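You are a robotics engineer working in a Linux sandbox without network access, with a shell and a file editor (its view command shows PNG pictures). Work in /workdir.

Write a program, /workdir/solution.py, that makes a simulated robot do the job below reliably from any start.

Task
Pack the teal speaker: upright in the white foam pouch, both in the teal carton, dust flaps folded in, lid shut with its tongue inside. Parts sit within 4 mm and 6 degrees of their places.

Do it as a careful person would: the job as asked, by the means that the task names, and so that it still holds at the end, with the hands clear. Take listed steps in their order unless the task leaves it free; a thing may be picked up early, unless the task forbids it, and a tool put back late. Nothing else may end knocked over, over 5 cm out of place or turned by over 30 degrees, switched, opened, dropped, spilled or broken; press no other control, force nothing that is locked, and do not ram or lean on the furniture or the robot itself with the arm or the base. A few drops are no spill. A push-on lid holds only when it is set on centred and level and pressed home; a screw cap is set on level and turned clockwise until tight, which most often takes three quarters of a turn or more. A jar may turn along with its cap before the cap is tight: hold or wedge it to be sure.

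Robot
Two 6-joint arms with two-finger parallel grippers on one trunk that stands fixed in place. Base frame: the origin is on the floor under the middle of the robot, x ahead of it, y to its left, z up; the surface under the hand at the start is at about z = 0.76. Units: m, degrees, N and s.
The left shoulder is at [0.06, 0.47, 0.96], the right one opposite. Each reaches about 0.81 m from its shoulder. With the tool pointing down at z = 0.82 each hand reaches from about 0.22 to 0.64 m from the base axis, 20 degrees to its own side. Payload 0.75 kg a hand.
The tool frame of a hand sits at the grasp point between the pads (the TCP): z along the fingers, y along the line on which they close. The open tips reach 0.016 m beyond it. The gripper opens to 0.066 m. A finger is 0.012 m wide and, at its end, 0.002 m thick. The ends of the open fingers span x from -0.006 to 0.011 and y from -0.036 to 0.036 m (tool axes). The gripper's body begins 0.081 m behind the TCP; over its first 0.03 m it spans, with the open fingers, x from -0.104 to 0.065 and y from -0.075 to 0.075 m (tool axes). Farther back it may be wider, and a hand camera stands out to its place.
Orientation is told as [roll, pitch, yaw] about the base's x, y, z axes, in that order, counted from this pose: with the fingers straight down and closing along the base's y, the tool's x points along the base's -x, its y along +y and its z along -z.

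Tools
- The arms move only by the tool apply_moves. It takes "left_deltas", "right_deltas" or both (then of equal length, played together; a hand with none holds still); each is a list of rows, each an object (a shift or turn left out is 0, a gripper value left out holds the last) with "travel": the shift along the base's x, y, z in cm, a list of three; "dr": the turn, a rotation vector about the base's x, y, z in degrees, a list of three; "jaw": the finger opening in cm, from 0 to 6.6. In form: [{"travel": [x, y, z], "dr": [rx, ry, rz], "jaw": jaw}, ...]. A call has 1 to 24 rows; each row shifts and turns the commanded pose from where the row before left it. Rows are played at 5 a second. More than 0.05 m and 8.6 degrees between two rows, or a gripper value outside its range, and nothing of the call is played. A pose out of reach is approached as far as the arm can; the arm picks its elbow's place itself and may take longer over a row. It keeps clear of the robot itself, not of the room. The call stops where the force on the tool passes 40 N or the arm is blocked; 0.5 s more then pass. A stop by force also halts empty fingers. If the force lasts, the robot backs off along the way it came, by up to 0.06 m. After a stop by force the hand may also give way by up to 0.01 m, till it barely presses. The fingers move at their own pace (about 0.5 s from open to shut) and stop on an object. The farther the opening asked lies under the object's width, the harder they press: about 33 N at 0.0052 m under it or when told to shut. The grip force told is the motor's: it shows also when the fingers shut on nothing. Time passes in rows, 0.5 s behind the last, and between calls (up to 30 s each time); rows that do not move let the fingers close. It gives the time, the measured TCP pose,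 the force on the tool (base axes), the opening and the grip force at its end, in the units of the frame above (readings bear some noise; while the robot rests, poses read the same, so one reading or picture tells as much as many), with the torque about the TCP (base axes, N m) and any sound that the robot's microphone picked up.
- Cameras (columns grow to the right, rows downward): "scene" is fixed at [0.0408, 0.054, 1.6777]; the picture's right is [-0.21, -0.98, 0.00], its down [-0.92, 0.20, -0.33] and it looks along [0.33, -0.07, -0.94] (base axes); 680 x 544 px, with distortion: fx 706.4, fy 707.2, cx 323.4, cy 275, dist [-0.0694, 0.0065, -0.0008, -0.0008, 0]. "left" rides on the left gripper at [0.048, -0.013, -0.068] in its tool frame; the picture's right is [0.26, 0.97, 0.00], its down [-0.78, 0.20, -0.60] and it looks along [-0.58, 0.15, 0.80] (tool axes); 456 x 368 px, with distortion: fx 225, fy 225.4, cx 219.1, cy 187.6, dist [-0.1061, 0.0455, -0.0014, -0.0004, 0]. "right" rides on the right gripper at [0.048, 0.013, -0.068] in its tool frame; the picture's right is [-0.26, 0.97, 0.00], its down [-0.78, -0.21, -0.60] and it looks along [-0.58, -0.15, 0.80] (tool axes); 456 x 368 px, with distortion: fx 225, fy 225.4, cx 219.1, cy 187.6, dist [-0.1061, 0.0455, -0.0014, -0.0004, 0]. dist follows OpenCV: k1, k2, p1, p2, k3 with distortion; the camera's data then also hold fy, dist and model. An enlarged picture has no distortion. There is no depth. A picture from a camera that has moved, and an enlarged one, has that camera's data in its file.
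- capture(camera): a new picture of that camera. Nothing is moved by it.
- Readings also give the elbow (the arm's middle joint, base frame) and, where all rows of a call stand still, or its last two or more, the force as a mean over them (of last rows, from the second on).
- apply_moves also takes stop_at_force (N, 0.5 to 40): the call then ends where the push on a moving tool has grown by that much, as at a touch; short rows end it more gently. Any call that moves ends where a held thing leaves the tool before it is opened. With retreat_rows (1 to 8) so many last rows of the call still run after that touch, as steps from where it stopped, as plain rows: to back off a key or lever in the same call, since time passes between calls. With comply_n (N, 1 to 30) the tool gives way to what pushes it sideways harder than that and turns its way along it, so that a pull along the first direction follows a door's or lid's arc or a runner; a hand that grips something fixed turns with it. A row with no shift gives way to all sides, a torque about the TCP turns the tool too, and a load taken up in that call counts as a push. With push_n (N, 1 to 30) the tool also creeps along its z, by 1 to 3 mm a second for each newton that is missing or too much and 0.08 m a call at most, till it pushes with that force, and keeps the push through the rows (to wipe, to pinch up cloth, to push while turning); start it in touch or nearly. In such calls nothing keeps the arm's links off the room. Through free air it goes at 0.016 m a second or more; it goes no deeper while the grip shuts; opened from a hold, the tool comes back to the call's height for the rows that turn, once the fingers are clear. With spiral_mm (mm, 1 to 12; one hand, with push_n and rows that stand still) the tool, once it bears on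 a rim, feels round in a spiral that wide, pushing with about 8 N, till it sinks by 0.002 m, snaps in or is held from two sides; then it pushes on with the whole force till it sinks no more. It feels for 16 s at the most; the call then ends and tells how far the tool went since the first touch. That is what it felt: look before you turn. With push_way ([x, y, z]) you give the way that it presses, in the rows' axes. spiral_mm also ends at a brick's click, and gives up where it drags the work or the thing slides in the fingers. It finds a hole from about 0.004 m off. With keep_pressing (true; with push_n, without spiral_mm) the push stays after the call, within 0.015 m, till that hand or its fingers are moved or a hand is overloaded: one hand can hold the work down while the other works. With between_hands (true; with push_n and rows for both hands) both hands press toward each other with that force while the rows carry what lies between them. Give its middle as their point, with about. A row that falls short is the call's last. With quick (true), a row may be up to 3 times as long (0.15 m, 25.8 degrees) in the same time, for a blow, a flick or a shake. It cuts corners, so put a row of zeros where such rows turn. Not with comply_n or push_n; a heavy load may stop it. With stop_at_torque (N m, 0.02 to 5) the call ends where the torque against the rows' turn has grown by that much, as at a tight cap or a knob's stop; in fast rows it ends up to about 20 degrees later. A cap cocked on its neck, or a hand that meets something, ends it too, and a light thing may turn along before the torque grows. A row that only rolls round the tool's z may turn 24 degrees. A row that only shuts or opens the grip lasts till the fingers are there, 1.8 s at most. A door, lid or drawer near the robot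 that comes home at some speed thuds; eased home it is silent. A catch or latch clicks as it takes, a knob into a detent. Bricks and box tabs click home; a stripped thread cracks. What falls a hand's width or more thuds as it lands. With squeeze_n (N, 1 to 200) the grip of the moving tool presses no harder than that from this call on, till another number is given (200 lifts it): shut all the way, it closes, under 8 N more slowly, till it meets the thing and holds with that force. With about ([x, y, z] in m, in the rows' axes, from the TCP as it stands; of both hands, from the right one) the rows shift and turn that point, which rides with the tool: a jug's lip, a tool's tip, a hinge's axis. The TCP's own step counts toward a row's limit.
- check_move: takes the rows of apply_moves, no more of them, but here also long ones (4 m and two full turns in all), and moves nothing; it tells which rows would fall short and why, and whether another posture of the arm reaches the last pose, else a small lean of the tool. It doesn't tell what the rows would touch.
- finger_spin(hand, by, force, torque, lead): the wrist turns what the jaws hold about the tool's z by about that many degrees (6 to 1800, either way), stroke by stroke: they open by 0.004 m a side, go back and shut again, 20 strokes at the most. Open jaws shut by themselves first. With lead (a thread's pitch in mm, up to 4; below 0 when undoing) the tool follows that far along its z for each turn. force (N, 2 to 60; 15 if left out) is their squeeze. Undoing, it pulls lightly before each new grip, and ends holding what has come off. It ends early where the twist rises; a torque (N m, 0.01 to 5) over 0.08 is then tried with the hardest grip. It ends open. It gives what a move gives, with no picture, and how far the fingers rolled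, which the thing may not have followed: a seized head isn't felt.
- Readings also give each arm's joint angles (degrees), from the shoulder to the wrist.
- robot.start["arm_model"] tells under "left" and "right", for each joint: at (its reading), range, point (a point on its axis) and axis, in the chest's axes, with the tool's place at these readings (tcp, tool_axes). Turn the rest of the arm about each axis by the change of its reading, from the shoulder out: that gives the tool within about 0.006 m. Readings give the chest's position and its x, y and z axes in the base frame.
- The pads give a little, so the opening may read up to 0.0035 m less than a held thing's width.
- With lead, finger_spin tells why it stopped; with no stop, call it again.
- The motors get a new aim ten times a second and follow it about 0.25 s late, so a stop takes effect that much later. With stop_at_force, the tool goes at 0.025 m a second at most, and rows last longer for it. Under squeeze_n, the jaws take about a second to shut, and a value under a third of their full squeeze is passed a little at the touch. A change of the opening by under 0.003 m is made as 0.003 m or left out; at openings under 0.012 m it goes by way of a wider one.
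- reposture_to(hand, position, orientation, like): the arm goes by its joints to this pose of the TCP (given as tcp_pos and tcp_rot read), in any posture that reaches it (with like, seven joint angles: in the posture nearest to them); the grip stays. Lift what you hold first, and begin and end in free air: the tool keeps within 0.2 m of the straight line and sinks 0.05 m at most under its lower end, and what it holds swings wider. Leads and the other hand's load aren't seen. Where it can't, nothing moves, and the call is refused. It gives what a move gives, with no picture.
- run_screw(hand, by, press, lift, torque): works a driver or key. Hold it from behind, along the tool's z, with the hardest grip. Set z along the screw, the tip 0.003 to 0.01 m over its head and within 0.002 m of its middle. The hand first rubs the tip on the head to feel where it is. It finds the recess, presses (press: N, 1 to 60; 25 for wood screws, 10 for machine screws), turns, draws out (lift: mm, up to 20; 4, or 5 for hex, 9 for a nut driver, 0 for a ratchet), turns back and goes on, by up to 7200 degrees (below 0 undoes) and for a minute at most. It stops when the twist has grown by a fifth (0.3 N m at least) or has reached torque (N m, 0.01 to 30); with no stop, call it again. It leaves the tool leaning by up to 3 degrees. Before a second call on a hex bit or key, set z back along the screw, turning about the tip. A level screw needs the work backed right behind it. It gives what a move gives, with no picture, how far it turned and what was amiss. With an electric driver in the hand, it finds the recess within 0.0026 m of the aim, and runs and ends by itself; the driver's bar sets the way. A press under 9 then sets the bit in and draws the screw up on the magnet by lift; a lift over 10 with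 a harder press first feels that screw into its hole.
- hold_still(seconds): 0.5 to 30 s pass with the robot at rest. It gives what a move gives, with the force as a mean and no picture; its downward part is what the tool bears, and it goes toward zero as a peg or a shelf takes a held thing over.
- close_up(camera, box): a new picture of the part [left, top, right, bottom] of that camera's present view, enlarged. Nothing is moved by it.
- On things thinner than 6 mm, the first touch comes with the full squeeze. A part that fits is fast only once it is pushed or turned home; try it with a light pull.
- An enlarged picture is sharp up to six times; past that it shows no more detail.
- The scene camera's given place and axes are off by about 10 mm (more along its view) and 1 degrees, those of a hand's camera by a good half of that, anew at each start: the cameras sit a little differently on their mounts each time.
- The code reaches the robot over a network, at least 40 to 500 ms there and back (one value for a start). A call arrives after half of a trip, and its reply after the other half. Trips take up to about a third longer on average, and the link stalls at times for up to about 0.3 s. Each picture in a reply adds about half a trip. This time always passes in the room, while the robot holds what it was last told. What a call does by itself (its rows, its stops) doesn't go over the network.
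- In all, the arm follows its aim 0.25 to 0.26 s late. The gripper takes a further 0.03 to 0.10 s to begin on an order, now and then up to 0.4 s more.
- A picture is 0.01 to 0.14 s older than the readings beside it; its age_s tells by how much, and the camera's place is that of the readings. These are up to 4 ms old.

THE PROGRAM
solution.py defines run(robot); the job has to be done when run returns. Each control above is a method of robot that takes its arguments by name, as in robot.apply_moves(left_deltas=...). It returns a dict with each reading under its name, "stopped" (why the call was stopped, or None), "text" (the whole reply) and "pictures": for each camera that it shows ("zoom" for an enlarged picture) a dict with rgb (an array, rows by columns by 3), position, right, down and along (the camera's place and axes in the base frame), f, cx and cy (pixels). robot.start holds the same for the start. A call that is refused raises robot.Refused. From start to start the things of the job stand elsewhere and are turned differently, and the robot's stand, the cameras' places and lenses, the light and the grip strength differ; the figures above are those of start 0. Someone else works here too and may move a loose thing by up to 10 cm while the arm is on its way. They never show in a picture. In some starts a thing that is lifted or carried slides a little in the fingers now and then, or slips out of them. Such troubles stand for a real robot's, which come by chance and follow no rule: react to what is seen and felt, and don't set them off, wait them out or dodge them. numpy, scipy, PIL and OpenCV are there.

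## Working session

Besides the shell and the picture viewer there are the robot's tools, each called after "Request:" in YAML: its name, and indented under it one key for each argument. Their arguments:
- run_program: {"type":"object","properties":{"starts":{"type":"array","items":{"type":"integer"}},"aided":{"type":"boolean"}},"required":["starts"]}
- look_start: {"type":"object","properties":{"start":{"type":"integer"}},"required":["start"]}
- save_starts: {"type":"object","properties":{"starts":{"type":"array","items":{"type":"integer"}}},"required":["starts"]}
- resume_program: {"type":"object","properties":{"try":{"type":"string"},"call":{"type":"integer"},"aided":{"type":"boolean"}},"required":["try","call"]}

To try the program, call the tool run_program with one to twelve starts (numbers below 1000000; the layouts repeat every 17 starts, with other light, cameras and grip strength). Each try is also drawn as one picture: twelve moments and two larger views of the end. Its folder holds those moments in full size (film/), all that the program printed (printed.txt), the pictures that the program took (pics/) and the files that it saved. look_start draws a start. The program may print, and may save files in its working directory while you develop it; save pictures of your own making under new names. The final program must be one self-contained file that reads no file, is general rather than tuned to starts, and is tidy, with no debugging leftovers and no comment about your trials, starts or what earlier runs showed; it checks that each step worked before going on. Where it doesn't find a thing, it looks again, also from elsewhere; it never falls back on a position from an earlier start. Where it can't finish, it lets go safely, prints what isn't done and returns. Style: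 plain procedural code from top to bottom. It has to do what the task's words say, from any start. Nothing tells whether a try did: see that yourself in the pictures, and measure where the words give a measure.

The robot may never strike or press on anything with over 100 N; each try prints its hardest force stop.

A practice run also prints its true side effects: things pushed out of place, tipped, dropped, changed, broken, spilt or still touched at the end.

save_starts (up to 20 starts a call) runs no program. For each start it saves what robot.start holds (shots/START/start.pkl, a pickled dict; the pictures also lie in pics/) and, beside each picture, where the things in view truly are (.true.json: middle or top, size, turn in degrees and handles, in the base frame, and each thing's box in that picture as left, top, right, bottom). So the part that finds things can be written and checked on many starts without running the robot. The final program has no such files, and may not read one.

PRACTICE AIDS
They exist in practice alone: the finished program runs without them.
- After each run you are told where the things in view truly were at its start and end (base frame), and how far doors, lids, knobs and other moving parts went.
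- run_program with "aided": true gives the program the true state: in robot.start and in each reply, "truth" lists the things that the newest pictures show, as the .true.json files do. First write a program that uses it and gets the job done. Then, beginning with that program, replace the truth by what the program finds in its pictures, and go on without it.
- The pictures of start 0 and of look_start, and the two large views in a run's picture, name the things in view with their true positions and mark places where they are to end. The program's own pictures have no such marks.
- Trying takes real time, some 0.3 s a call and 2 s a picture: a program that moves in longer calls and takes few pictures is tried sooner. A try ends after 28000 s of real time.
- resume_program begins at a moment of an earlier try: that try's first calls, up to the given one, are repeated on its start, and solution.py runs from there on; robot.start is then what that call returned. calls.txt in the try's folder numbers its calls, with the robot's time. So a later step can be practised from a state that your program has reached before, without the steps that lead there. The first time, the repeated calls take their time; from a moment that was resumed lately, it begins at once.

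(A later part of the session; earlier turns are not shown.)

```bash
cd /workdir; cat src/a_base.py src/b_shapes.py src/d_arm.py
```

```text
"""Pack the teal speaker into the foam pouch and the teal carton, and shut the carton.

The things are found by fitting their outlines to pictures. Each hand calibrates itself
from its own camera before it touches anything, and every step is checked by a new look.
Poses are 4x4 matrices, lengths are in metres and angles in radians.
"""
import itertools

import cv2
import numpy as np
from numpy.linalg import inv, norm
from scipy.optimize import least_squares
from scipy.spatial.transform import Rotation

DEG = np.pi / 180
TABLE = 0.76


class Trouble(Exception):
    """A step did not go as meant; the job goes on from a new look at the bench."""


# ---------------------------------------------------------------- geometry

def rx(a):
    c, s = np.cos(a), np.sin(a)
    return np.array([[1, 0, 0], [0, c, -s], [0, s, c]])


def ry(a):
    c, s = np.cos(a), np.sin(a)
    return np.array([[c, 0, s], [0, 1, 0], [-s, 0, c]])


def rz(a):
    c, s = np.cos(a), np.sin(a)
    return np.array([[c, -s, 0], [s, c, 0], [0, 0, 1]])


def frame(R=np.eye(3), p=(0, 0, 0)):
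    T = np.eye(4)
    T[:3, :3], T[:3, 3] = R, p
    return T


def shift(x=0, y=0, z=0):
    return frame(p=(x, y, z))


def apply(T, points):
    return np.asarray(points) @ T[:3, :3].T + T[:3, 3]


def unit(v):
    return v / np.maximum(norm(v, axis=-1, keepdims=True), 1e-12)


def turn(vector):
    return Rotation.from_rotvec(vector).as_matrix()


def from_six(x):
    return frame(turn(x[3:]), x[:3])


def to_six(T):
    return np.r_[T[:3, 3], Rotation.from_matrix(T[:3, :3]).as_rotvec()]


def blend(A, B, u):
    step = to_six(inv(A) @ B)
    return A @ from_six(u * step)


def yaw_of(T):
    return np.arctan2(T[1, 0] - T[0, 1], T[0, 0] + T[1, 1])


def tilt_of(T):
    return np.arccos(np.clip(T[2, 2], -1, 1))


def levelled(T, height):
    """The pose stood upright about the point at that height on its axis."""
    return frame(rz(yaw_of(T)), apply(T, [0, 0, height]) - [0, 0, height])


# ---------------------------------------------------------------- shapes
# A mesh has vertices V, triangles F, their colours C and edges E (two vertices, two
# triangles). A thing's frame lies in the middle of its foot, with x along its length.
# Its 'form' holds what can change in its shape: the carton's folds, the foam's width.

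NOTHING, DARK, SHADE, TEAL, WHITE = range(5)
HEIGHT = {'speaker': 0.085, 'pouch': 0.090, 'carton': 0.117}
HALF_SIZE = {'speaker': (0.0435, 0.026), 'pouch': (0.0504, 0.031), 'carton': (0.0565, 0.035)}
FLAP_HINGE, FLAP_LENGTH = (0.0555, 0.116), 0.038
LID_HINGE, LID_LENGTH, TONGUE_LENGTH = (-0.034, 0.118), 0.0667, 0.016
FLAPS, LID, TONGUE = (0, 1), 2, 3                    # the folds: flap at +x, flap at -x, lid, tongue
OPEN_FOLDS = np.array([132, 132, 141, 100]) * DEG
LATER_FOLDS = np.array([[42, 42, 141, 100], [42, 42, 100, 52], [10, 10, 28, 52], [0, 0, 0, 88]]) * DEG
TIP = np.array([0.0036, 0, 0.016])                   # middle of the fingertips, tool axes
WIDE = 0.066
FLIPS = (np.eye(4), frame(rz(np.pi)))


def loft(loops, colours, T=np.eye(4)):
    """A closed mesh through loops of points; colours are: first cap, each band, last cap."""
    n, last = len(loops[0]), (len(loops) - 1) * len(loops[0])
    faces = [(0, i + 1, i, colours[0]) for i in range(1, n - 1)]
    faces += [(last, last + i, last + i + 1, colours[-1]) for i in range(1, n - 1)]
    for k, i in itertools.product(range(len(loops) - 1), range(n)):
        a, b = k * n + i, k * n + (i + 1) % n
        faces += [(a, b, b + n, colours[k + 1]), (a, b + n, a + n, colours[k + 1])]
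    V, F, C = apply(T, np.concatenate(loops)), np.array(faces)[:, :3], np.array(faces)[:, 3]
    if np.linalg.det(V[F]).sum() < 0:
        F = F[:, ::-1]
    sides = {}
    for f, corners in enumerate(F):
        for i in range(3):
            sides.setdefault(tuple(sorted((corners[i], corners[i - 1]))), []).append(f)
    return dict(V=V, F=F, C=C, E=np.array([ends + tuple(f) for ends, f in sides.items()]))


def join(meshes):
    nv = np.cumsum([0] + [len(m['V']) for m in meshes])
    nf = np.cumsum([0] + [len(m['F']) for m in meshes])
    return dict(V=np.concatenate([m['V'] for m in meshes]),
                C=np.concatenate([m['C'] for m in meshes]),
                F=np.concatenate([m['F'] + v for m, v in zip(meshes, nv)]),
                E=np.concatenate([m['E'] + [v, v, f, f] for m, v, f in zip(meshes, nv, nf)]))


def moved(mesh, T):
    return dict(mesh, V=apply(T, mesh['V']))


def rect(x0, x1, y0, y1):
    return [(x0, y0), (x1, y0), (x1, y1), (x0, y1)]


def rounded(a, b, r, z, n=4):
    return [(sx * (a - r) + r * np.cos(u + k * np.pi / 2), sy * (b - r) + r * np.sin(u + k * np.pi / 2), z)
            for k, (sx, sy) in enumerate([(1, 1), (-1, 1), (-1, -1), (1, -1)])
            for u in np.linspace(0, np.pi / 2, n)]


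def slab(outline, z0, z1, colours, T=np.eye(4)):
    return loft([[(x, y, z) for x, y in outline] for z in (z0, z1)], colours, T)


def speaker_mesh(form=()):
    a, b, h, r = HALF_SIZE['speaker'][0], 0.0252, HEIGHT['speaker'], 0.0062
    levels = [(r - r * np.sin(u), r - r * np.cos(u)) for u in np.linspace(0.12, np.pi / 2, 4)]
    levels += [(inset, h - z) for inset, z in levels[::-1]]
    body = loft([rounded(a - i, b - i, r - i, z) for i, z in levels], [TEAL] * 9)
    grille = loft([rounded(0.0392, 0.0378, 0.004, y, 3) for y in (0.023, 0.0268)], [DARK] * 3,
                  frame(rx(np.pi / 2), [0, 0, 0.042]))
    knob = slab([(0.0104 * np.cos(u) - 0.0121, 0.0104 * np.sin(u)) for u in np.arange(16) * np.pi / 8],
                h, 0.0953, [DARK] * 3)
    key = slab(rect(0.0098, 0.0254, -0.0058, 0.0058), h, 0.0867, [DARK] * 3)
    return join([body, grille, knob, key])


def pouch_mesh(form):
    (a, b), h, r, w = HALF_SIZE['pouch'], HEIGHT['pouch'], 0.0077, 0.0031
    return loft([rounded(a, b, r, 0), rounded(a, b, r, h), rounded(a - w, b - w, r - w, h),
                 rounded(a - w, b - w, r - w, w)], [WHITE, WHITE, WHITE, SHADE, SHADE], np.diag([1, *form, 1, 1]))


def carton_mesh(folds):
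    """The carton with its flaps, lid and tongue; a lowered lid darkens what is under it."""
    (a, b), h, w, band, up = HALF_SIZE['carton'], HEIGHT['carton'], 0.0015, 0.096, rx(np.pi / 2)
    shade, teal, white = (SHADE, TEAL, WHITE) if folds[LID] > 60 * DEG else (DARK, DARK, DARK)
    flaps, body = [], [slab(rect(-a, a, -b, b), 0, w, [DARK, DARK, shade])]
    for end, fold in zip((1, -1), folds):
        wall = frame(rz((end + 1) * np.pi / 2) @ up)
        body.append(slab(rect(-a, a, 0, band), b - w, b, [shade, SHADE, WHITE], wall))
        body.append(slab(rect(-a, a, band, h), b - w, b, [shade, SHADE, TEAL], wall))
        body.append(slab(rect(-b, b, 0, FLAP_HINGE[1]), a - w, a + 1e-5, [shade, TEAL, TEAL],
                         frame(rz(end * np.pi / 2) @ up)))
        flap = [(0, -0.033), (-end * FLAP_LENGTH, -0.0297), (-end * FLAP_LENGTH, 0.020), (0, 0.0335)]
        flaps.append(slab(flap, -w / 2, w / 2, [white, white, teal],
                          frame(ry(end * fold), [end * FLAP_HINGE[0], 0, FLAP_HINGE[1]])))
    hinge = frame(rx(folds[LID]), [0, *LID_HINGE])
    lid = slab(rect(-a, a, 0, LID_LENGTH - w / 2), -w / 2, w / 2, [white, WHITE, TEAL], hinge)
    half = [(0.0545, 0), (0.0545, TONGUE_LENGTH / 2), (0.048, TONGUE_LENGTH)]
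    tongue = slab(half + [(-x, y) for x, y in half[::-1]], -w / 2, w / 2, [white, WHITE, WHITE],
                  hinge @ frame(rx(-folds[TONGUE]), [0, LID_LENGTH, 0]))
    return join([*body, *flaps, lid, tongue])


def fingers_mesh(form):
    sections = [(0.016, rect(-0.0014, 0.0086, -0.0002, 0.0016)),
                (-0.038, rect(-0.0222, 0.018, 0.0059, 0.0291)),
                (-0.060, rect(-0.030, 0.026, 0.008, 0.032))]
    return join([loft([[(x, side * (form[0] / 2 + y), z) for x, y in outline] for z, outline in sections],
                      [DARK] * 4) for side in (1, -1)])


BUILD = {'speaker': speaker_mesh, 'pouch': pouch_mesh, 'carton': carton_mesh}
FIRST_FORM = {'speaker': np.zeros(0), 'pouch': np.ones(1), 'carton': OPEN_FOLDS}


# ---------------------------------------------------------------- arms
# The joints' readings are off by constant angles ('offset'), and the camera sits off its
# given place ('mount'). Both are found from pictures. 'hand' poses are true ones.

DOWN = np.diag([-1.0, 1.0, -1.0])
TOOL_AXES = ry(-np.pi / 2) @ DOWN
PLAY = np.array([0.30, 0.80, 0.42, 0.09, 0.12, 0.26]) * DEG    # half the friction's dead band
LOWEST = np.array([-170, -100, 26, -170, 15, -171]) * DEG
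HIGHEST = np.array([170, 66, 165, 170, 122, 171]) * DEG
EASY_ELBOW = 45 * DEG                                           # a straighter arm is unsteady
OVER_ALL = 0.21                                                 # a height over all things


def forward(arm, q):
    upper, fore, tool, crank = arm['links']
    R = rz(q[0]) @ ry(q[1] + q[2] - np.pi / 2)
    wrist = arm['shoulder'] + (rz(q[0]) @ ry(q[1] + crank))[:, 2] * upper + R[:, 0] * fore
    R = R @ rx(q[3]) @ ry(q[4]) @ rx(q[5]) @ TOOL_AXES
    return frame(R, wrist + tool * R[:, 2])


def inverse(arm, T):
    """The joint angles for a tool pose; out of reach, the arm comes out stretched."""
    upper, fore, tool, crank = arm['links']
    w = T[:3, 3] - tool * T[:3, 2] - arm['shoulder']
    d = min(norm(w), upper + fore - 1e-6)
    waist = np.arctan2(w[1], w[0])
    lift = np.arctan2(norm(w[:2]), w[2]) - np.arccos((upper**2 + d * d - fore**2) / (2 * upper * d)) - crank
    elbow = np.arccos((d * d - upper**2 - fore**2) / (2 * upper * fore)) + crank
    M = (rz(waist) @ ry(lift + elbow - np.pi / 2)).T @ T[:3, :3] @ TOOL_AXES.T
    return np.array([waist, lift, elbow, np.arctan2(M[1, 0], -M[2, 0]), np.arccos(np.clip(M[0, 0], -1, 1)),
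                     np.arctan2(M[0, 1], M[0, 2])])


def tool_read(reply, side):
    R = Rotation.from_euler('xyz', reply[side + '_tcp_rot'], degrees=True).as_matrix()
    return frame(R @ DOWN, reply[side + '_tcp_pos'])


def new_arm(robot, side):
    model, chest = robot.start['arm_model'][side], np.array(robot.start['chest position'])
    shoulder, elbow, wrist = (np.array(model['point'][i]) for i in (1, 3, 5))
    crank = np.arctan2(norm((elbow - shoulder)[:2]) * np.sign((elbow - shoulder)[:2] @ (wrist - shoulder)[:2]),
                       (elbow - shoulder)[2]) - model['at'][1] * DEG
    tool, lens = tool_read(robot.start, side), robot.start['pictures'][side]
    given = inv(tool) @ camera_of(lens)
    arm = dict(robot=robot, side=side, shoulder=np.round(chest + shoulder, 3), lens=lens,
               links=(norm(elbow - shoulder), norm(wrist - elbow), norm(model['tcp'] - wrist), crank),
               given=given, mount=given, offset=np.zeros(6), trim=np.eye(4), views=[], ready=False, held=None,
               brightest=0, aim=tool, sag=np.zeros(6), gap=robot.start[side + '_grip_width'])
    arm['q'] = inverse(arm, tool)
    return arm


def hand(arm, q=None):
    return forward(arm, (arm['q'] if q is None else q) + arm['offset']) @ arm['trim']


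def joints_for(arm, H):
    return inverse(arm, H @ inv(arm['trim'])) - arm['offset']


def reaches(arm, H, spare=0):
    q = joints_for(arm, H)
    return bool((q > LOWEST + spare).all() and (q < HIGHEST - spare).all())


def drive(arm, path, jaw=None, touching=False, rest=0, **options):
    """Play a path of joint angles, then so many rows of rest.

    The command leads each moving joint by its friction, and by the sag that earlier moves showed.
    """
    side, start = arm['side'], arm['q']
    rows, aim, expected, way = [], arm['aim'], start, np.zeros(6)
    for q in path:
        gone = q - expected
        way = np.sign(gone) * ((np.abs(gone) > 0.05 * DEG) | (gone * way > 0))
        last, aim, expected = aim, forward(arm, q + arm['sag'] + way * PLAY), expected + np.abs(way) * gone
        step = to_six(inv(last) @ aim)
        count = int(max(norm(step[:3]) / 0.048, norm(step[3:]) / (8.4 * DEG))) + 1
        travel, spin = last[:3, :3] @ step[:3] * 100 / count, last[:3, :3] @ step[3:] / DEG / count
        rows += [dict(travel=travel.tolist(), dr=spin.tolist()) for _ in range(count)]
    rows += [{} for _ in range(rest if rows else max(rest, 1))]
    if jaw is not None:
        rows[0]['jaw'] = jaw * 100
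    for first in range(0, len(rows), 24):
        reply = arm['robot'].apply_moves(**{side + '_deltas': rows[first:first + 24]}, **options)
        if reply['stopped']:
            break
    tool = tool_read(reply, side)
    arm.update(q=inverse(arm, tool), gap=reply[side + '_grip_width'], aim=tool if reply['stopped'] else aim)
    if reply['stopped']:
        if 'left the tool' in reply['stopped']:
            forget_load(arm)
        raise Trouble('the %s arm was stopped: %s' % (side, reply['stopped']))
    if not touching:
        trust = np.interp(np.abs(expected - start).max(), [2 * DEG, 20 * DEG], [0.5, 0.9])
        arm['sag'] = np.clip(arm['sag'] + trust * (expected - arm['q']), -3 * DEG, 3 * DEG)
    return reply


def forget_load(arm):
    if arm['held'] and arm['held']['name'] == 'pouch':
        reshape(arm['held'], FIRST_FORM['pouch'])
    arm['held'] = None


def nudge(arm, step):
    """Shift the command a little; unlike a new aim, this cannot overshoot."""
    reply = arm['robot'].apply_moves(**{arm['side'] + '_deltas': [dict(travel=(step * 100).tolist()), {}]})
    arm.update(q=inverse(arm, tool_read(reply, arm['side'])), aim=shift(*step) @ arm['aim'])


def eased(count):
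    """Shares of a way that begin and end gently."""
    speed = np.minimum(1, np.minimum(np.arange(1, count + 3), np.arange(count + 2, 0, -1)) / 3)
    return np.cumsum(speed) / speed.sum()


def line_to(arm, H, step, start=None):
    """Joint angles along a straight line to the pose H, with the wrist kept within its range."""
    qa = arm['q'] if start is None else joints_for(arm, start)
    qb = joints_for(arm, H)
    A, B = hand(arm, np.r_[qa[:5], 0]), hand(arm, np.r_[qb[:5], 0])
    length = max(norm(B[:3, 3] - A[:3, 3]) / step, np.abs(qb - qa).max() / (250 * DEG * step))
    path = []
    for u in eased(int(length) + 1) if length > 0.05 else ():
        spin = (1 - u) * qa[5] + u * qb[5]
        q = joints_for(arm, blend(A, B, u))
        path.append(np.r_[q[:5], spin + q[5]])
    return path


def move(arm, poses, step=0.03, **options):
    """Go in straight lines through some poses."""
    path = []
    for start, H in zip([None, *poses], poses):
        path += line_to(arm, H, step, start)
    return drive(arm, path, **options)


def settle(arm, H, point, within=0.0008, below=0.005):
    """Correct by the readings till that point of the hand is in its place.

    Small misses are left to the wrist, whose joints have the least friction.
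    """
    for _ in range(6):
        now = hand(arm)
        miss, twist = apply(H, point) - apply(now, point), yaw_of(H @ inv(now))
        wrist = apply(now, [0, 0, -arm['links'][2]])
        lever = apply(now, point) - wrist
        swing = turn(np.cross(lever, miss * [1, 1, 0]) / (lever @ lever) - twist * unit(lever))
        goal = frame(swing, wrist) @ frame(p=-wrist) @ now
        if not -0.0025 < miss[2] < below or tilt_of(H @ inv(goal)) > 1.2 * DEG:
            goal = shift(z=-np.clip(miss[2], 0, below) * (miss[2] < below)) @ H
        elif norm(miss[:2]) < within and abs(twist) < 0.5 * DEG:
            break
        drive(arm, [joints_for(arm, goal)], rest=1)


def set_jaw(arm, gap, **options):
    return drive(arm, [], jaw=gap, touching=True, rest=2, **options)


def leaned(arm, H, point, most, elbow=LOWEST[2]):
    """The pose leaned about a point of the hand till the elbow is bent that far, or None."""
    pivot = apply(H, point)
    axis = unit(np.cross(pivot - arm['shoulder'], [0, 0, 1]))
    for lean in np.linspace(0, most, int(most / (1.5 * DEG)) + 2):
        pose = frame(turn(lean * axis), pivot) @ frame(p=-pivot) @ H
        if joints_for(arm, pose)[2] > elbow:
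            return pose if reaches(arm, pose) else None
    return None


def within_reach(arm, H, point, most):
    """The pose, leaned by a share of the allowed angle for a steady arm, or by all of it for reach."""
    for share, elbow in ((0.5, EASY_ELBOW), (0.7, 35 * DEG), (1, LOWEST[2])):
        pose = leaned(arm, H, point, share * most, elbow)
        if pose is not None:
            return pose
    raise Trouble('the %s arm does not reach its work' % arm['side'])


def lowest_point(arm):
    """The foot of what the hand holds, or else its fingertips."""
    return arm['hold'][:3, 3] if arm['held'] else TIP


def lifted(arm, H, height):
    """The pose raised till its lowest point is that high over the bench."""
    point = lowest_point(arm)
    H = shift(z=max(0, TABLE + height - apply(H, point)[2])) @ H
    pose = leaned(arm, H, point, 40 * DEG, 32 * DEG)
    return H if pose is None else pose


def drawn_back(arm, distance):
    """The hand's pose drawn back along its fingers."""
    return lifted(arm, hand(arm) @ shift(z=-distance), 0)


def park(arm):
    """Take the hand out of the way and out of the scene camera's view of the work."""
    H = frame(DOWN, [0.30, 0.50 * np.sign(arm['shoulder'][1]), 1.05])
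    if norm(hand(arm)[:3, 3] - H[:3, 3]) > 0.03:
        low = apply(hand(arm), lowest_point(arm))[2] < TABLE + OVER_ALL - 0.02
        back = drawn_back(arm, 0.06 * (low and not arm['held']))
        move(arm, [back, lifted(arm, back, OVER_ALL), H], step=0.025 if arm['held'] else 0.045)
```

```bash
cd /workdir; cat src/e_look.py src/g_carry.py
```

```text
# ---------------------------------------------------------------- finding the things

MAT_DEPTH = 0.28
FREE = [0.03] * 3 + [0.1] * 3                        # how far a fit may shift and turn a pose
STANDING = [0.03, 0.03, 0.0005, 0.002, 0.002, 0.1]
FORM_SPREAD = {'speaker': [], 'pouch': [1e-4], 'carton': [0.05] * 4}


def new_things():
    things = {name: dict(name=name, pose=None, touches=0, carried=0, contents=[]) for name in BUILD}
    for name, thing in things.items():
        reshape(thing, FIRST_FORM[name])
    return things


def reshape(thing, form):
    """Give a thing its form, its mesh and points along its edges to keep clear of."""
    mesh = BUILD[thing['name']](form)
    ends = mesh['V'][mesh['E'][:, :2]]
    points = np.concatenate([ends[:, 0] + u * (ends[:, 1] - ends[:, 0]) for u in np.linspace(0, 1, 12)])
    points = points[np.unique(np.round(points / 0.008), axis=0, return_index=True)[1]]
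    thing.update(form=np.array(form), mesh=mesh, points=points)


def meshes_of(things, view, but=()):
    """The meshes of the things with a known place, as seen from a camera at that pose."""
    return [moved(thing['mesh'], inv(view) @ thing['pose']) for thing in things.values()
            if thing['pose'] is not None and thing['name'] not in but]


def find_on_bench(pic, view, thing):
    """Search a picture of the bench for a thing; returns its pose or None."""
    name, top = thing['name'], HEIGHT[thing['name']]
    white, teal = channels(pic)[..., 0] > 0.3, channels(pic)[..., 1] > 0.3
    share = cv2.blur(np.float32(teal if name == 'speaker' else white | teal), (25, 25))
    shifts, loaded = grid(0.04, 0.004), name == 'carton' and thing['contents']
    for form in [thing['form'], *LATER_FOLDS] if loaded else [thing['form']]:
        yaws = np.arange(0, 180 if name == 'pouch' else 360, 6) * DEG
        if loaded and form[LID] < 120 * DEG:
            yaws = np.arange(-72, 73, 6) * DEG
        mesh, found = BUILD[name](form), []
        for x, y in itertools.product(np.arange(0.25, 0.66, 0.08), np.arange(-0.32, 0.33, 0.08)):
            T = inv(view) @ shift(x, y, TABLE)
            uv = pixels(pic, apply(T, shifts + [0, 0, top]))
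            likely = (sample(share, uv[None])[0] > 0.3) & in_view(pic, uv)
            if likely.any():
                found.append(search(pic, mesh, T, shifts[likely], yaws))
        fits = [fit(pic, BUILD[name], T, form, (), [0.03] * 5 + [0.2] + FORM_SPREAD[name])
                for _, T in sorted(found, key=lambda entry: -entry[0])[:8]]
        T, _, quality = max(fits, key=lambda entry: entry[2], default=(None, None, 0))
        if quality > 0.74 and tilt_of(view @ T) < 10 * DEG:
            reshape(thing, form)
            ray = apply(view @ T, [0, 0, top]) - view[:3, 3]
            place = view[:3, 3] + ray * (TABLE + top - view[2, 3]) / ray[2]
            return frame(rz(yaw_of(view @ T)), place - [0, 0, top])
    return None


def find_by_hand(arms, thing):
    """Search the bench for a thing from several places with the hands' cameras."""
    for arm in arms:
        park(arm)
    for arm, aside in itertools.product(arms, (0.18, 0.03)):
        R = ry(5 * DEG) @ DOWN
        H = leaned(arm, frame(R, [0.30, aside * np.sign(arm['shoulder'][1]), TABLE + 0.30]), TIP, 30 * DEG)
        if H is not None and not arm['held']:
            move(arm, [H], step=0.045, jaw=WIDE)
            pic = arm['robot'].capture(camera=arm['side'])['pictures'][arm['side']]
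            pose = find_on_bench(pic, hand(arm) @ arm['mount'], thing)
            park(arm)
            if pose is not None:
                return pose
    raise Trouble('the %s is not in sight' % thing['name'])


def work_area(pic, things):
    """The corners of the patch of the black mat from its near edge to the farthest of the things.

    The near edge may be hidden or dark, so it is reckoned from the far one, where the green bench begins.
    """
    feet = np.concatenate([apply(thing['pose'], rounded(*HALF_SIZE[name], 0, 0)) for name, thing in things.items()])
    low, high = feet.min(0)[:2], feet.max(0)[:2]
    x, y = np.meshgrid(np.arange(0.45, low[0] + MAT_DEPTH + 0.04, 0.002), np.arange(-0.25, 0.25, 0.004))
    points = apply(inv(camera_of(pic)), np.stack([x, y, np.full_like(x, TABLE)], -1))
    rgb = np.log(sample(np.float32(pic['rgb']), pixels(pic, points)) + 8)
    step = np.float32([[-1] * 8 + [0] * 3 + [1] * 8]) / 8
    greener = np.median(cv2.filter2D(np.clip(rgb[..., 1] - rgb[..., 0], -0.4, 0.4), -1, step), axis=0)
    if greener.max() > 0.08:
        low[0] = min(low[0], x[0, greener.argmax()] - MAT_DEPTH)
    return np.array([low - [0, 0.02], high + [0, 0.02]])


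def find_fingers(arm):
    """Find where the camera sits on the hand from the outline of the open fingers.

    They are as dark as the mat, so each pixel is taken from the brightest of all pictures so far.
    """
    form, T = np.array([arm['gap']]), inv(arm['given'])
    pic = arm['robot'].close_up(camera=arm['side'], box=[0, 0, *arm['lens']['rgb'].shape[1::-1]])['pictures']['zoom']
    arm['brightest'] = np.maximum(arm['brightest'], pic['rgb'])
    pic = dict(pic, rgb=arm['brightest'])

    def near_tips(edges):
        return edges['P'][:, 2] > -0.025

    edges = outline(fingers_mesh(form), T, step=0.002)
    edges = pick_rows(edges, near_tips(edges))
    smooth = cv2.GaussianBlur(channels(pic)[..., 2], (0, 0), 1.2)
    slopes = np.stack([cv2.Sobel(smooth, cv2.CV_32F, 1, 0), cv2.Sobel(smooth, cv2.CV_32F, 0, 1)], -1) / 4
    shifts, scores = grid(0.018, 0.001, axes=3), []
    for some in np.array_split(shifts, 20):
        slope = sample(slopes, pixels(pic, apply(T, edges['P'])[None] + some[:, None]))
        darker = np.maximum(-(slope * on_screen(pic, T, edges)[1]).sum(-1), 0)
        scores.append(np.minimum(darker * (darker / (norm(slope, axis=-1) + 1e-6)) ** 4, 0.06).mean(1))
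    T = frame(p=shifts[np.concatenate(scores).argmax()]) @ T
    arm['mount'] = inv(fit(pic, fingers_mesh, T, form, (), [0.01] * 3 + [0.006] * 3 + [1e-6], 0.0015, near_tips)[0])


def calibrate(arm):
    """Find the joints' offsets: things stand upright on the bench and stay put between views."""
    def misses(x):
        trim, out, last = from_six(x[6:]), [x / np.repeat([1.5 * DEG, 0.001, 0.5 * DEG], [6, 3, 3])], {}
        for key, q, seen in arm['views']:
            T = forward(arm, q + x[:6]) @ trim @ arm['mount'] @ seen
            noise = 0.6 * DEG if key[0] == 'carton' else 0.3 * DEG
            out += [T[:2, 2] / noise, [(T[2, 3] - TABLE - HEIGHT[key[0]]) / 0.003]]
            if key in last:
                out.append(to_six(inv(last[key]) @ T)[[0, 1, 2, 5]] / [0.0005, 0.0005, 0.001, 0.2 * DEG])
            last[key] = T
        return np.concatenate(out)

    x = np.r_[arm['offset'], to_six(arm['trim'])]
    for scale in (8, 1.5):
        x = least_squares(misses, x, loss='cauchy', f_scale=scale, x_scale=0.01, max_nfev=15).x
    arm['offset'], arm['trim'] = x[:6], from_six(x[6:])


def hand_picture(arm, points):
    """An enlarged picture from the hand's camera round some points in the base frame."""
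    if arm['held']:
        points = np.r_[points, apply(hand(arm) @ arm['hold'], padded(arm['held']['mesh'], 0.008))]
    pic = enlarge(arm['robot'], arm['side'], arm['lens'], apply(inv(hand(arm) @ arm['mount']), points))
    if pic is None:
        raise Trouble('the %s hand does not see its work' % arm['side'])
    arm['q'] = inverse(arm, camera_of(pic) @ inv(arm['given']))
    return pic, hand(arm) @ arm['mount']


def in_hand(arm):
    """The meshes of the fingers and of what they hold, in the camera's frame."""
    meshes = [fingers_mesh([arm['gap']])]
    if arm['held']:
        meshes.append(moved(arm['held']['mesh'], arm['hold']))
    return [moved(mesh, inv(arm['mount'])) for mesh in meshes]


def check_load(arm):
    if arm['held'] and arm['held']['name'] != 'carton' and arm['gap'] < 0.03:
        name = arm['held']['name']
        forget_load(arm)
        raise Trouble('the %s is not in the fingers' % name)


def measure_hold(arm, things, pic):
    """See how the load sits in the fingers, where it may have slid or swung; False if it is not made out.

    The empty pouch gives too much to be measured, and the carton is held too near.
    """
    check_load(arm)
    thing = arm['held']
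    if thing['name'] == 'carton' or thing['name'] == 'pouch' and not thing['contents']:
        return True
    others = in_hand(arm)[:1] + meshes_of(things, hand(arm) @ arm['mount'])
    spread = [0.01] * 3 + [0.05] * 3 + [0.03] * len(thing['form'])
    for slide, swing in ((0, 0), (0.008, 0), (0, 12), (0, -12), (0, 25), (0, -25)):
        start = frame(ry(swing * DEG), TIP) @ frame(p=-TIP) @ arm['hold'] @ shift(z=-slide)
        T, form, quality = fit(pic, BUILD[thing['name']], inv(arm['mount']) @ start, thing['form'], others, spread, 0.006)
        if quality > 0.6:
            arm['hold'] = arm['mount'] @ T
            reshape(thing, form)
            return True
    return False


def look(arm, things, name, doubt=0.015, spread=STANDING, needed=True, least=0.62):
    """Measure a standing thing with the hand's camera; doubt is how far off it may be.

    Returns the picture and the thing's pose in the camera's frame.
    """
    thing, top = things[name], HEIGHT[name]
    for doubt in (doubt, 0.07) if needed else (doubt,):
        pic, view = hand_picture(arm, apply(thing['pose'], padded(thing['mesh'], doubt)))
        if arm['held'] and not measure_hold(arm, things, pic):
            raise Trouble('the %s has moved in the fingers' % arm['held']['name'])
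        others, form = in_hand(arm) + meshes_of(things, view, but=[name]), thing['form']
        yaws = np.linspace(-1, 1, 7) * min(300 * doubt, 15) * DEG
        T = search(pic, thing['mesh'], inv(view) @ thing['pose'], grid(doubt, 0.002), yaws, others)[1]
        if name == 'carton':
            if needed and thing['contents']:
                form = search_folds(pic, T, form, others + [moved(mesh, T) for mesh in thing['contents']])
            form = np.where(np.abs(form - OPEN_FOLDS) < 10 * DEG, OPEN_FOLDS, form)
        T, form, quality = fit(pic, BUILD[name], T, form, others, spread + FORM_SPREAD[name], min(doubt, 0.008))
        if quality > least and tilt_of(view @ T) < 10 * DEG:
            break
    else:
        if needed:
            raise Trouble('the %s is not where it was seen before' % name)
        return pic, None
    if spread is FREE and quality > 0.8 and len(arm['views']) < 14:
        arm['views'].append(((name, thing['touches']), arm['q'], T @ shift(z=top)))
        calibrate(arm)
    thing['pose'] = levelled(hand(arm) @ arm['mount'] @ T, top)
    reshape(thing, form)
    return pic, T


def bearing(arm, point):
    return np.arctan2(point[1] - arm['shoulder'][1], point[0] - arm['shoulder'][0])


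def viewpoint(arm, thing, yaw, distance, lean=0):
    """A pose from which the hand's camera sees a thing's top past the fingertips, or None."""
    target = apply(thing['pose'], [0, 0, HEIGHT[thing['name']]])
    sight = distance * unit(np.array([-0.25, 0, 1])) + arm['mount'][:3, 3]
    sight += np.array([-0.03, 0, 0.04]) * (thing['name'] == 'carton')
    for lean in np.arange(lean, 50 * DEG, 3 * DEG):
        R = turn(-lean * rz(bearing(arm, target))[:, 1]) @ rz(yaw) @ DOWN
        H = frame(R, target - R @ sight)
        H = shift(z=max(0, TABLE + OVER_ALL + 0.03 * np.sin(lean) - apply(H, TIP)[2])) @ H
        if reaches(arm, H, spare=8 * DEG):
            return H
    return None


def view_from_above(arm, things, name, yaw=None, doubt=0.02):
    """Move the empty hand over a thing, turned to about that yaw, and look at it."""
    thing = things[name]
    yaw = yaw_of(hand(arm) @ frame(DOWN)) if yaw is None else yaw
    for yaw in (yaw, bearing(arm, thing['pose'][:3, 3])):
        H = viewpoint(arm, thing, yaw, 0.19)
        if H is not None:
            move(arm, [lifted(arm, hand(arm), OVER_ALL), H], step=0.04, jaw=WIDE, squeeze_n=200)
            whole = name == 'pouch' or name == 'carton' and thing['form'][:3].min() > 120 * DEG
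            return look(arm, things, name, doubt, FREE if whole else STANDING)
    raise Trouble('the %s arm cannot look at the %s' % (arm['side'], name))


def get_ready(arm, things, name):
    """Calibrate an arm by looking at a thing from several sides."""
    find_fingers(arm)
    for swing, distance, lean in ((0, 0.23, 8), (-80, 0.19, 0), (-20, 0.27, 28), (80, 0.19, 0), (20, 0.18, 0)):
        yaw = bearing(arm, things[name]['pose'][:3, 3]) + swing * DEG
        H = viewpoint(arm, things[name], yaw, distance, lean * DEG)
        if H is not None:
            move(arm, [H], step=0.04)
            if len(arm['views']) < 3:
                find_fingers(arm)
            look(arm, things, name, 0.025 if arm['views'] else 0.06, FREE)
    arm['ready'] = True


# ---------------------------------------------------------------- picking and placing

CARRY_HEIGHTS = (0.11, 0.135, 0.16, 0.19)
SEAT = 0.004                                                         # the height of a container's floor
OPENING = {'speaker': WIDE, 'pouch': WIDE, 'carton': 0.026}
LIFT = {'speaker': 0.02, 'pouch': 0.02, 'carton': 0.006}             # over the free bench
EASE = 8
RELEASE = {'speaker': 0.057, 'pouch': WIDE, 'carton': 0.020}


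def travel(arm, things, H, heights, **options):
    """Go to the pose H at the lowest of some heights that clears the things."""
    points = obstacles(things)
    for height in heights:
        via = [lifted(arm, hand(arm), height), lifted(arm, H, height)]
        if all(room_for(arm, points, hand(arm, q)) > 0.01 for q in line_to(arm, via[1], 0.015, via[0])):
            break
    move(arm, [*via, H], step=0.025 if arm['held'] else 0.035, **options)


def lower(arm, above, H, point):
    """Go down from one pose to another; if something is in the way, come back and return False."""
    now, sag = hand(arm), arm['sag']
    goal = frame((now @ inv(above))[:3, :3], apply(H, point)) @ frame(p=-apply(H, point)) @ H
    for _ in range(2):
        move(arm, [goal], step=0.012)
        if apply(hand(arm), point)[2] < apply(H, point)[2] + 0.006:
            return True
    arm['sag'] = sag
    move(arm, [now])
    return False


def pick(arm, things, name, hold):
    """Take a thing so that it has the pose 'hold' in the hand."""
    thing, entry = things[name], GRIP_DEPTH[name] + 0.006

    def over(rise, lean):
        return within_reach(arm, shift(z=rise) @ thing['pose'] @ inv(hold), TIP, lean * DEG)

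    view_from_above(arm, things, name, yaw_of(thing['pose'] @ inv(hold) @ frame(DOWN)), doubt=0.03)
    if room(obstacles(things, but=[name]), over(0, 8), HAND_BOXES) < 0.001:
        raise Trouble('there is no room for the hand round the %s' % name)
    move(arm, [over(entry + 0.015, 16)], jaw=OPENING[name])
    for _ in range(3):
        look(arm, things, name, doubt=0.008, needed=name != 'carton')
        above = over(entry, 10)
        move(arm, [above], step=0.015)
        settle(arm, above, TIP, within=0.0007 if name == 'pouch' else 0.002)
        if lower(arm, above, over(0, 8), TIP):
            break
    else:
        raise Trouble('the fingers do not get round the %s' % name)
    settle(arm, over(0, 8), TIP, within=0.003 if name == 'carton' else 0.0013, below=0.004)
    set_jaw(arm, 0, squeeze_n=25 if name == 'speaker' or thing['contents'] else 3 if name == 'pouch' else 12)
    arm.update(held=thing, hold=inv(hand(arm)) @ thing['pose'], origin=thing['pose'])
    thing.update(pose=None, touches=thing['touches'] + 1)
    if name == 'pouch' and thing['contents']:
        reshape(thing, [0.92])
    move(arm, [lifted(arm, hand(arm), LIFT[name])], step=0.012)
    check_load(arm)


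def let_go(arm):
    """Open the fingers a little and rise; returns the load's last pose."""
    name, pose = arm['held']['name'], hand(arm) @ arm['hold']
    if EASE and name != 'carton':
        set_jaw(arm, 0, squeeze_n=EASE)
    set_jaw(arm, RELEASE[name])
    forget_load(arm)
    move(arm, [lifted(arm, hand(arm), apply(hand(arm), TIP)[2] - TABLE + 0.04)], step=0.015)
    return pose


def load_at(arm, pose, lean):
    return within_reach(arm, pose @ inv(arm['hold']), arm['hold'][:3, 3], lean * DEG)


def set_down(arm, things, place):
    """Stand the load on the bench."""
    thing, lift = arm['held'], LIFT[arm['held']['name']]
    travel(arm, things, load_at(arm, shift(z=lift) @ place, 10), (lift, *CARRY_HEIGHTS))
    measure_hold(arm, things, hand_picture(arm, np.zeros((0, 3)))[0])
    move(arm, [load_at(arm, shift(z=-0.0015) @ place, 3)], step=0.008, touching=True)
    pose = let_go(arm)
    thing.update(pose=frame(rz(yaw_of(pose)), [*pose[:2, 3], TABLE]), carried=thing['carried'] + 1)
    view_from_above(arm, things, thing['name'])


def side_view(arm, things, container, H):
    """The pose beside H from which the camera best fixes a container's place past the load, and how firmly."""
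    thing, points, found = things[container], obstacles(things), [(-np.inf, 0, H)]
    for aside, back, height in itertools.product((-0.115, -0.085, 0.085, 0.115), (-0.035, -0.005, 0.025),
                                                 (0.11, 0.15, 0.19)):
        V = lifted(arm, frame(p=H[:3, :2] @ [back, aside] * [1, 1, 0]) @ H, height)
        if reaches(arm, V) and room_for(arm, points, V) > 0.012:
            T = inv(V @ arm['mount']) @ thing['pose']
            edges = outline(thing['mesh'], T, in_hand(arm), step=0.005)
            seen = is_strong(edges) & in_view(arm['lens'], pixels(arm['lens'], apply(T, edges['P'])), 12)
            rows = np.c_[edges['N'][:, :2], np.cross(edges['P'], edges['N'])[:, 2] / 0.03][seen]
            firmness = np.sqrt(abs(np.linalg.eigvalsh(rows.T @ rows)[0]))
            found.append((firmness - tilt_of(V @ inv(H)) / (15 * DEG) - 8 * height, firmness, V))
    return max(found, key=lambda entry: entry[0])[1:]


def put_into(arm, things, container):
    """Lower the load into a container till the fingertips are at the rim, and let it go."""
    thing, target, rim = arm['held'], things[container], HEIGHT[container]
    place = way_into([arm], things, thing['name'], container)[3]
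    if place is None:
        raise Trouble('the %s arm does not reach the %s' % (arm['side'], container))
    flip = inv(target['pose']) @ place

    def at(height, lean):
        return load_at(arm, target['pose'] @ flip @ shift(z=height), lean)

    def deepest():
        tips = apply(inv(arm['hold']), TIP + [(-0.005, 0, 0), (0.005, 0, 0)])
        return at(rim + 0.004 - tips[:, 2].min(), 3)

    firmness, beside = side_view(arm, things, container, at(rim + 0.018, 15))
    if firmness > 2:
        travel(arm, things, beside, CARRY_HEIGHTS)
        look(arm, things, container, doubt=0.006)
    travel(arm, things, at(rim + 0.018, 15), CARRY_HEIGHTS)
    for _ in range(3):
        if not measure_hold(arm, things, hand_picture(arm, np.zeros((0, 3)))[0]):
            raise Trouble('the %s has moved in the fingers' % thing['name'])
        foot, above = arm['hold'][:3, 3], at(rim + 0.008, 8)
        move(arm, [above])
        settle(arm, above, foot, within=0.0012)
        if lower(arm, above, at(rim - 0.012, 6), foot):
            break
    else:
        raise Trouble('the %s does not enter the %s' % (thing['name'], container))
    target['touches'] += 1
    if not lower(arm, at(rim - 0.012, 6), shift(z=0.004) @ deepest(), foot):
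        raise Trouble('the %s sticks in the %s' % (thing['name'], container))
    look(arm, things, container, doubt=0.004, needed=False)
    settle(arm, deepest(), arm['hold'][:3, 3], within=0.001)
    let_go(arm)
    if not is_seated(arm, things, thing['name'], container):
        raise Trouble('the %s is not seen in the %s' % (thing['name'], container))


def is_seated(arm, things, name, container):
    """See by the speaker's top whether a thing sits in its container; if so, it is a part of that from now on."""
    thing, target = things[name], things[container]
    thing['pose'] = None
    pic, T = view_from_above(arm, things, container)
    wrap = [moved(thing['mesh'], shift(z=SEAT))] if name == 'pouch' else []
    others = in_hand(arm) + [moved(mesh, T) for mesh in (target['mesh'], *wrap)]
    meant = shift(z=SEAT * (1 + len(wrap)))

    def top(edges):
        return is_strong(edges) & (edges['P'][:, 2] > HEIGHT['speaker'] - 0.008)

    U, _, quality = max((fit(pic, speaker_mesh, T @ meant @ flip, np.zeros(0), others, [0.01] * 3 + [0.03] * 3, 0.006, top)
                         for flip in FLIPS), key=lambda entry: entry[2])
    seat = inv(T) @ U
    if quality < 0.5 or abs(seat[2, 3] - meant[2, 3]) > 0.008:
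        return False
    target['contents'] = [moved(speaker_mesh(), seat), *wrap]
    del things[name]
    return True
```

```bash
cd /workdir; cat dev/dbg.py dev/sol_dbg.py dev/show.sh; ls runs/033_start4 | head -80
```

```text
"""Development wrapper: logs truth, calls and fit overlays of main.py."""
import sys, time, pickle, os; sys.path.insert(0, '/workdir')
import numpy as np, cv2
import main as m
from main import *
from PIL import Image
np.set_printoptions(precision=2, suppress=True, linewidth=200)
S = dict(truth={}, n=0, calls=0, out=open('dbg.txt', 'w'), t0=time.time(), fits=[])
NAMES = {'teal carton': 'carton', 'white foam pouch': 'pouch', 'teal speaker': 'speaker', 'left teal dust flap': 'f+', 'right teal dust flap': 'f-', 'teal carton lid': 'lid', 'tongue of the teal carton': 'tongue'}
def log(*a):
    print(f"[{S['calls']}]", *a, file=S['out'], flush=True)
def note(r):
    for t in r.get('truth') or []:
        if t['name'] in NAMES: S['truth'][NAMES[t['name']]] = t
def state(only=None):
    o = []
    for n, t in sorted(S['truth'].items()):
        if only and n not in only: continue
        o.append(f"{n} {t['now']}" if 'now' in t else f"{n[:3]} {np.round(np.array(t['centre'])*1000).astype(int).tolist()} {t.get('yaw')} t{t.get('tilt')}")
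    return ' '.join(o)
FOLDS = ('f+', 'f-', 'lid', 'tongue')
def true_pose(n):
    t = S['truth'][n]; return frame(rz(t['yaw']*DEG), [*t['centre'][:2], t['centre'][2]-t['size'][2]/2])
def six(T): x = to_six(T); return np.r_[x[:3]*1000, x[3:]/DEG]
class TimeUp(Exception): pass
class Proxy:
    def __init__(s, robot): s.r = robot; s.start = robot.start; s.Refused = robot.Refused; note(robot.start)
    def __getattr__(s, k):
        f = getattr(s.r, k)
        def call(**kw):
            r = f(**kw); S['calls'] += 1; note(r); S['clock'] = r.get('clock', S.get('clock', 0)); S['reply'] = r
            extra = [l for l in r['text'].split('\n') if l and not l.startswith(('left_', 'right_', 'chest', 'clock', 'taken', 'left joints', 'right joints', 'truth')) and 'times;' not in l]
            if r.get('stopped') or extra: log('  !', k, r.get('stopped'), ' | '.join(extra)[:300])
            if S['clock'] > S.get('limit', 9e9) and not S.get('over'): S['over'] = True; raise TimeUp()
            return r
        return call
def overlay(pic, mesh, T, others, q):
    img = pic['rgb'].copy()
    try: e = m.outline(mesh, T, others)
    except Exception: return
    for p, s in zip(pixels(pic, apply(T, e['P'])), is_strong(e)):
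        if np.abs(p).max() < 3000: cv2.circle(img, tuple(np.round(p*16).astype(int)), 16, (255, 0, 0) if s else (0, 0, 255), -1, cv2.LINE_AA, 4)
    cv2.putText(img, f"{S['n']} c{S['calls']} q{q:.2f}", (4, 16), 0, 0.55, (255, 255, 0), 2)
    Image.fromarray(img).save(f"fit_{S['n']:03d}.jpg", quality=85); S['n'] += 1
_fit = m.fit
def fit(pic, build, T, form, others, *a, **k):
    U, f, q = _fit(pic, build, T, form, others, *a, **k); overlay(pic, build(f), U, others, q); S['q'] = q; S['form'] = f; S.setdefault('qs', []).append(q)
    return U, f, q
m.fit = fit
def wrap(name, before=None, after=None):
    f = getattr(m, name)
    def g(*a, **k):
        x = before(*a, **k) if before else None
        try: r = f(*a, **k)
        except Trouble as e: log('FAIL', name, e, 'fit', S['n']-1, round(S.get('q', 0), 2)); raise
        if after: after(x, r, *a, **k)
        return r
    setattr(m, name, g); globals()[name] = g
def clock(): return S.get('clock', 0)
def now(): return f't={clock()} real={time.time()-S["t0"]:.0f}'
def after_look(before, r, arm, things, name, *a, **k):
    if r[1] is None: return log('look', arm['side'][0], name, 'fit', S['n']-1, f"q{S['q']:.2f}", 'NONE')
    T = hand(arm) @ arm['mount'] @ r[1]
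    log('look', arm['side'][0], name, 'fit', S['n']-1, f"q{S['q']:.2f}", 'change', six(inv(before) @ things[name]['pose'])[[0, 1, 2, 5]].round(1), 'tilt', (T[:2, 2]/DEG).round(1),
        *(('vs truth', ((things[name]['pose']-true_pose(name))[:3, 3]*1000).round(1)) if name in S['truth'] else ()),
        *(('folds', (things[name]['form']/DEG).round(1), state(FOLDS)) if name == 'carton' and not arm['held'] else ()))
wrap('look', lambda arm, things, name, *a, **k: things[name]['pose'], after_look)
wrap('find_fingers', None, lambda x, r, arm: log('fingers', arm['side'][0], f'q{S["q"]:.2f}', six(inv(arm['given']) @ arm['mount'])[:3]))
wrap('find_on_bench', None, lambda x, r, pic, view, thing: log('bench', thing['name'], 'fit', S['n']-1, f"q{S.get('q', 0):.2f}", None if r is None else six(r)[[0, 1, 5]].round(), state([thing['name']])))
err = lambda arm, H, point: ((apply(hand(arm), point)-apply(H, point))*1000).round(1)
def before_settle(arm, H, point, **k): S['settle'] = (H, point, [err(arm, H, point)])
def after_settle(x, r, arm, H, point, **k): log('  settle', *S.pop('settle')[2], 'turn', six(inv(H) @ hand(arm))[3:].round(1), 'elbow', round(arm['q'][2]/DEG))
wrap('settle', before_settle, after_settle)
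wrap('drive', None, lambda x, r, arm, *a, **k: 'settle' in S and S['settle'][2].append(err(arm, *S['settle'][:2])))
wrap('set_jaw', None, lambda x, r, arm, gap, **k: log('  jaw', gap, k, arm['gap'], r.get(arm['side']+'_finger_force')))
wrap('lower', None, lambda x, r, arm, above, H, point: log('  lower', r, err(arm, H, point)))
wrap('measure_hold', lambda arm, *a: arm['hold'], lambda x, r, arm, *a: log('  hold', r, 'fit', S['n']-1, f"q{S['q']:.2f}", 'gap', arm['gap'], 'change', six(inv(x @ shift(z=0.08)) @ arm['hold'] @ shift(z=0.08)).round(1), 'tips', (apply(inv(arm['hold']), TIP)*1000).round(1)))
wrap('next_move', None, lambda x, r, *a: log('== move', r[0], r[1]['side'], 'pitch', round(tilt_of(frame(DOWN) @ r[2])/DEG), r[3] if isinstance(r[3], str) else six(r[3])[[0, 1, 5]].round(), now()))
def rel(a, b):
    if a not in S['truth'] or b not in S['truth']: return ''
    x = six(inv(true_pose(b)) @ true_pose(a)); return np.r_[x[:3], (x[5]+90) % 180-90].round(1)
wrap('is_seated', None, lambda x, r, arm, things, name, c: log('SEAT', name, r, 'q', np.round(S['qs'][-2:], 2), 'seen', ((things[c]['contents'][0]['V']-speaker_mesh()['V']).mean(0)*1000).round(1) if r else '', 'true', rel('speaker', 'pouch'), rel('pouch', 'carton') if c == 'carton' else ''))
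wrap('side_view', None, lambda x, r, *a: log('  side view firmness', round(r[0], 1)))
wrap('nudge', None, lambda x, r, arm, step: log('  nudge', (step*1000).round(1)))
wrap('survey', None, lambda x, r, arms, things, bench, pic: log('area', bench['area'].ravel().round(3)*1000, 'error', bench['error']*1000))
def checkpoint(tag):
    arms, things, bench = S['world']
    pickle.dump(([{k: v for k, v in arm.items() if k != 'robot'} for arm in arms], things, bench, S['truth']), open(f"ck_{S['calls']}.pkl", 'wb'))
    log('CK', tag, state(), *(('IN', rel('speaker', 'pouch'), rel('pouch', 'carton')) if len(things) == 1 else ()), now())
def restore(robot, run, call):
    arms, things, bench, truth = pickle.load(open(f'/workdir/runs/{run}/ck_{call}.pkl', 'rb'))
    S['calls'] = call; S['truth'] = truth; robot = Proxy(robot)
    for arm in arms: arm['robot'] = robot
    S['world'] = arms, things, bench
    return robot, arms, things, bench
wrap('take_stock', lambda robot, arms, things, bench: S.update(world=(arms, things, bench)), lambda x, r, *a: checkpoint('stock'))
for name in ('pick', 'carry', 'fold_flap', 'raise_lid', 'get_behind_lid', 'lower_lid', 'tuck_tongue', 'shut_lid'):
    wrap(name, None, lambda x, r, *a, name=name, **k: checkpoint(name))
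wrap('watch_lid', None, lambda x, r, *a, **k: log('  watch lid', round(r[0]/DEG, 1), 'tips', (r[1]*1000).round(1)))
wrap('push_lid', None, lambda x, r, arm, angle: log('  push', round(angle/DEG, 1), 'tips', (apply(inv(arm['carton']) @ hand(arm), TIP)*1000).round(1), 'F', S['reply'].get(arm['side']+'_force')))
wrap('follow', None, lambda x, r, arm, poses, **k: log('  follow miss', err(arm, poses[-1], TIP), 'elbow', round(arm['q'][2]/DEG)))
import sys, os; sys.path.insert(0, '/workdir/dev')
import dbg
def run(robot):
    dbg.S['limit'] = 620
    dbg.m.EASE = 8 if int(robot.start['left_tcp_pos'][0] * 1e4) % 2 else 0
    dbg.log('EASE', dbg.m.EASE)
    try: dbg.m.run(dbg.Proxy(robot))
    except dbg.TimeUp: print('time up')
    dbg.log('END', dbg.state(), dbg.now())
#!/bin/sh
# show.sh RUN FROM TO : condensed log between two call numbers
awk -v a=${2:-0} -v b=${3:-99999} '{n=substr($1,2)+0} n>=a && n<=b' /workdir/runs/$1/dbg.txt | grep -v "bench\|fingers [lr]\|FAIL \(drive\|carry\)" | sed 's/  */ /g; s/\[ /[/g; s/ \]/]/g; s/ tilt \[[^]]*\]//; s/ real=.*//; s/ turn \[[^]]*\]//; s/; the commanded pose.*//' | cut -c1-${W:-190}
calls.txt
ck_110.pkl
ck_127.pkl
ck_133.pkl
ck_137.pkl
ck_146.pkl
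ck_153.pkl
ck_158.pkl
ck_170.pkl
ck_184.pkl
ck_19.pkl
ck_200.pkl
ck_222.pkl
ck_234.pkl
ck_241.pkl
ck_254.pkl
ck_267.pkl
ck_281.pkl
ck_30.pkl
ck_300.pkl
ck_314.pkl
ck_45.pkl
ck_59.pkl
ck_67.pkl
ck_90.pkl
ck_97.pkl
dbg.txt
film
film.png
fit_000.jpg
fit_001.jpg
fit_002.jpg
fit_003.jpg
fit_004.jpg
fit_005.jpg
fit_006.jpg
fit_007.jpg
fit_008.jpg
fit_009.jpg
fit_010.jpg
fit_011.jpg
fit_012.jpg
fit_013.jpg
fit_014.jpg
fit_015.jpg
fit_016.jpg
fit_017.jpg
fit_018.jpg
fit_019.jpg
fit_020.jpg
fit_021.jpg
fit_022.jpg
fit_023.jpg
fit_024.jpg
fit_025.jpg
fit_026.jpg
fit_027.jpg
fit_028.jpg
fit_029.jpg
fit_030.jpg
fit_031.jpg
fit_032.jpg
fit_033.jpg
fit_034.jpg
fit_035.jpg
fit_036.jpg
fit_037.jpg
fit_038.jpg
fit_039.jpg
fit_040.jpg
fit_041.jpg
fit_042.jpg
fit_043.jpg
fit_044.jpg
fit_045.jpg
fit_046.jpg
fit_047.jpg
fit_048.jpg
fit_049.jpg
fit_050.jpg
```

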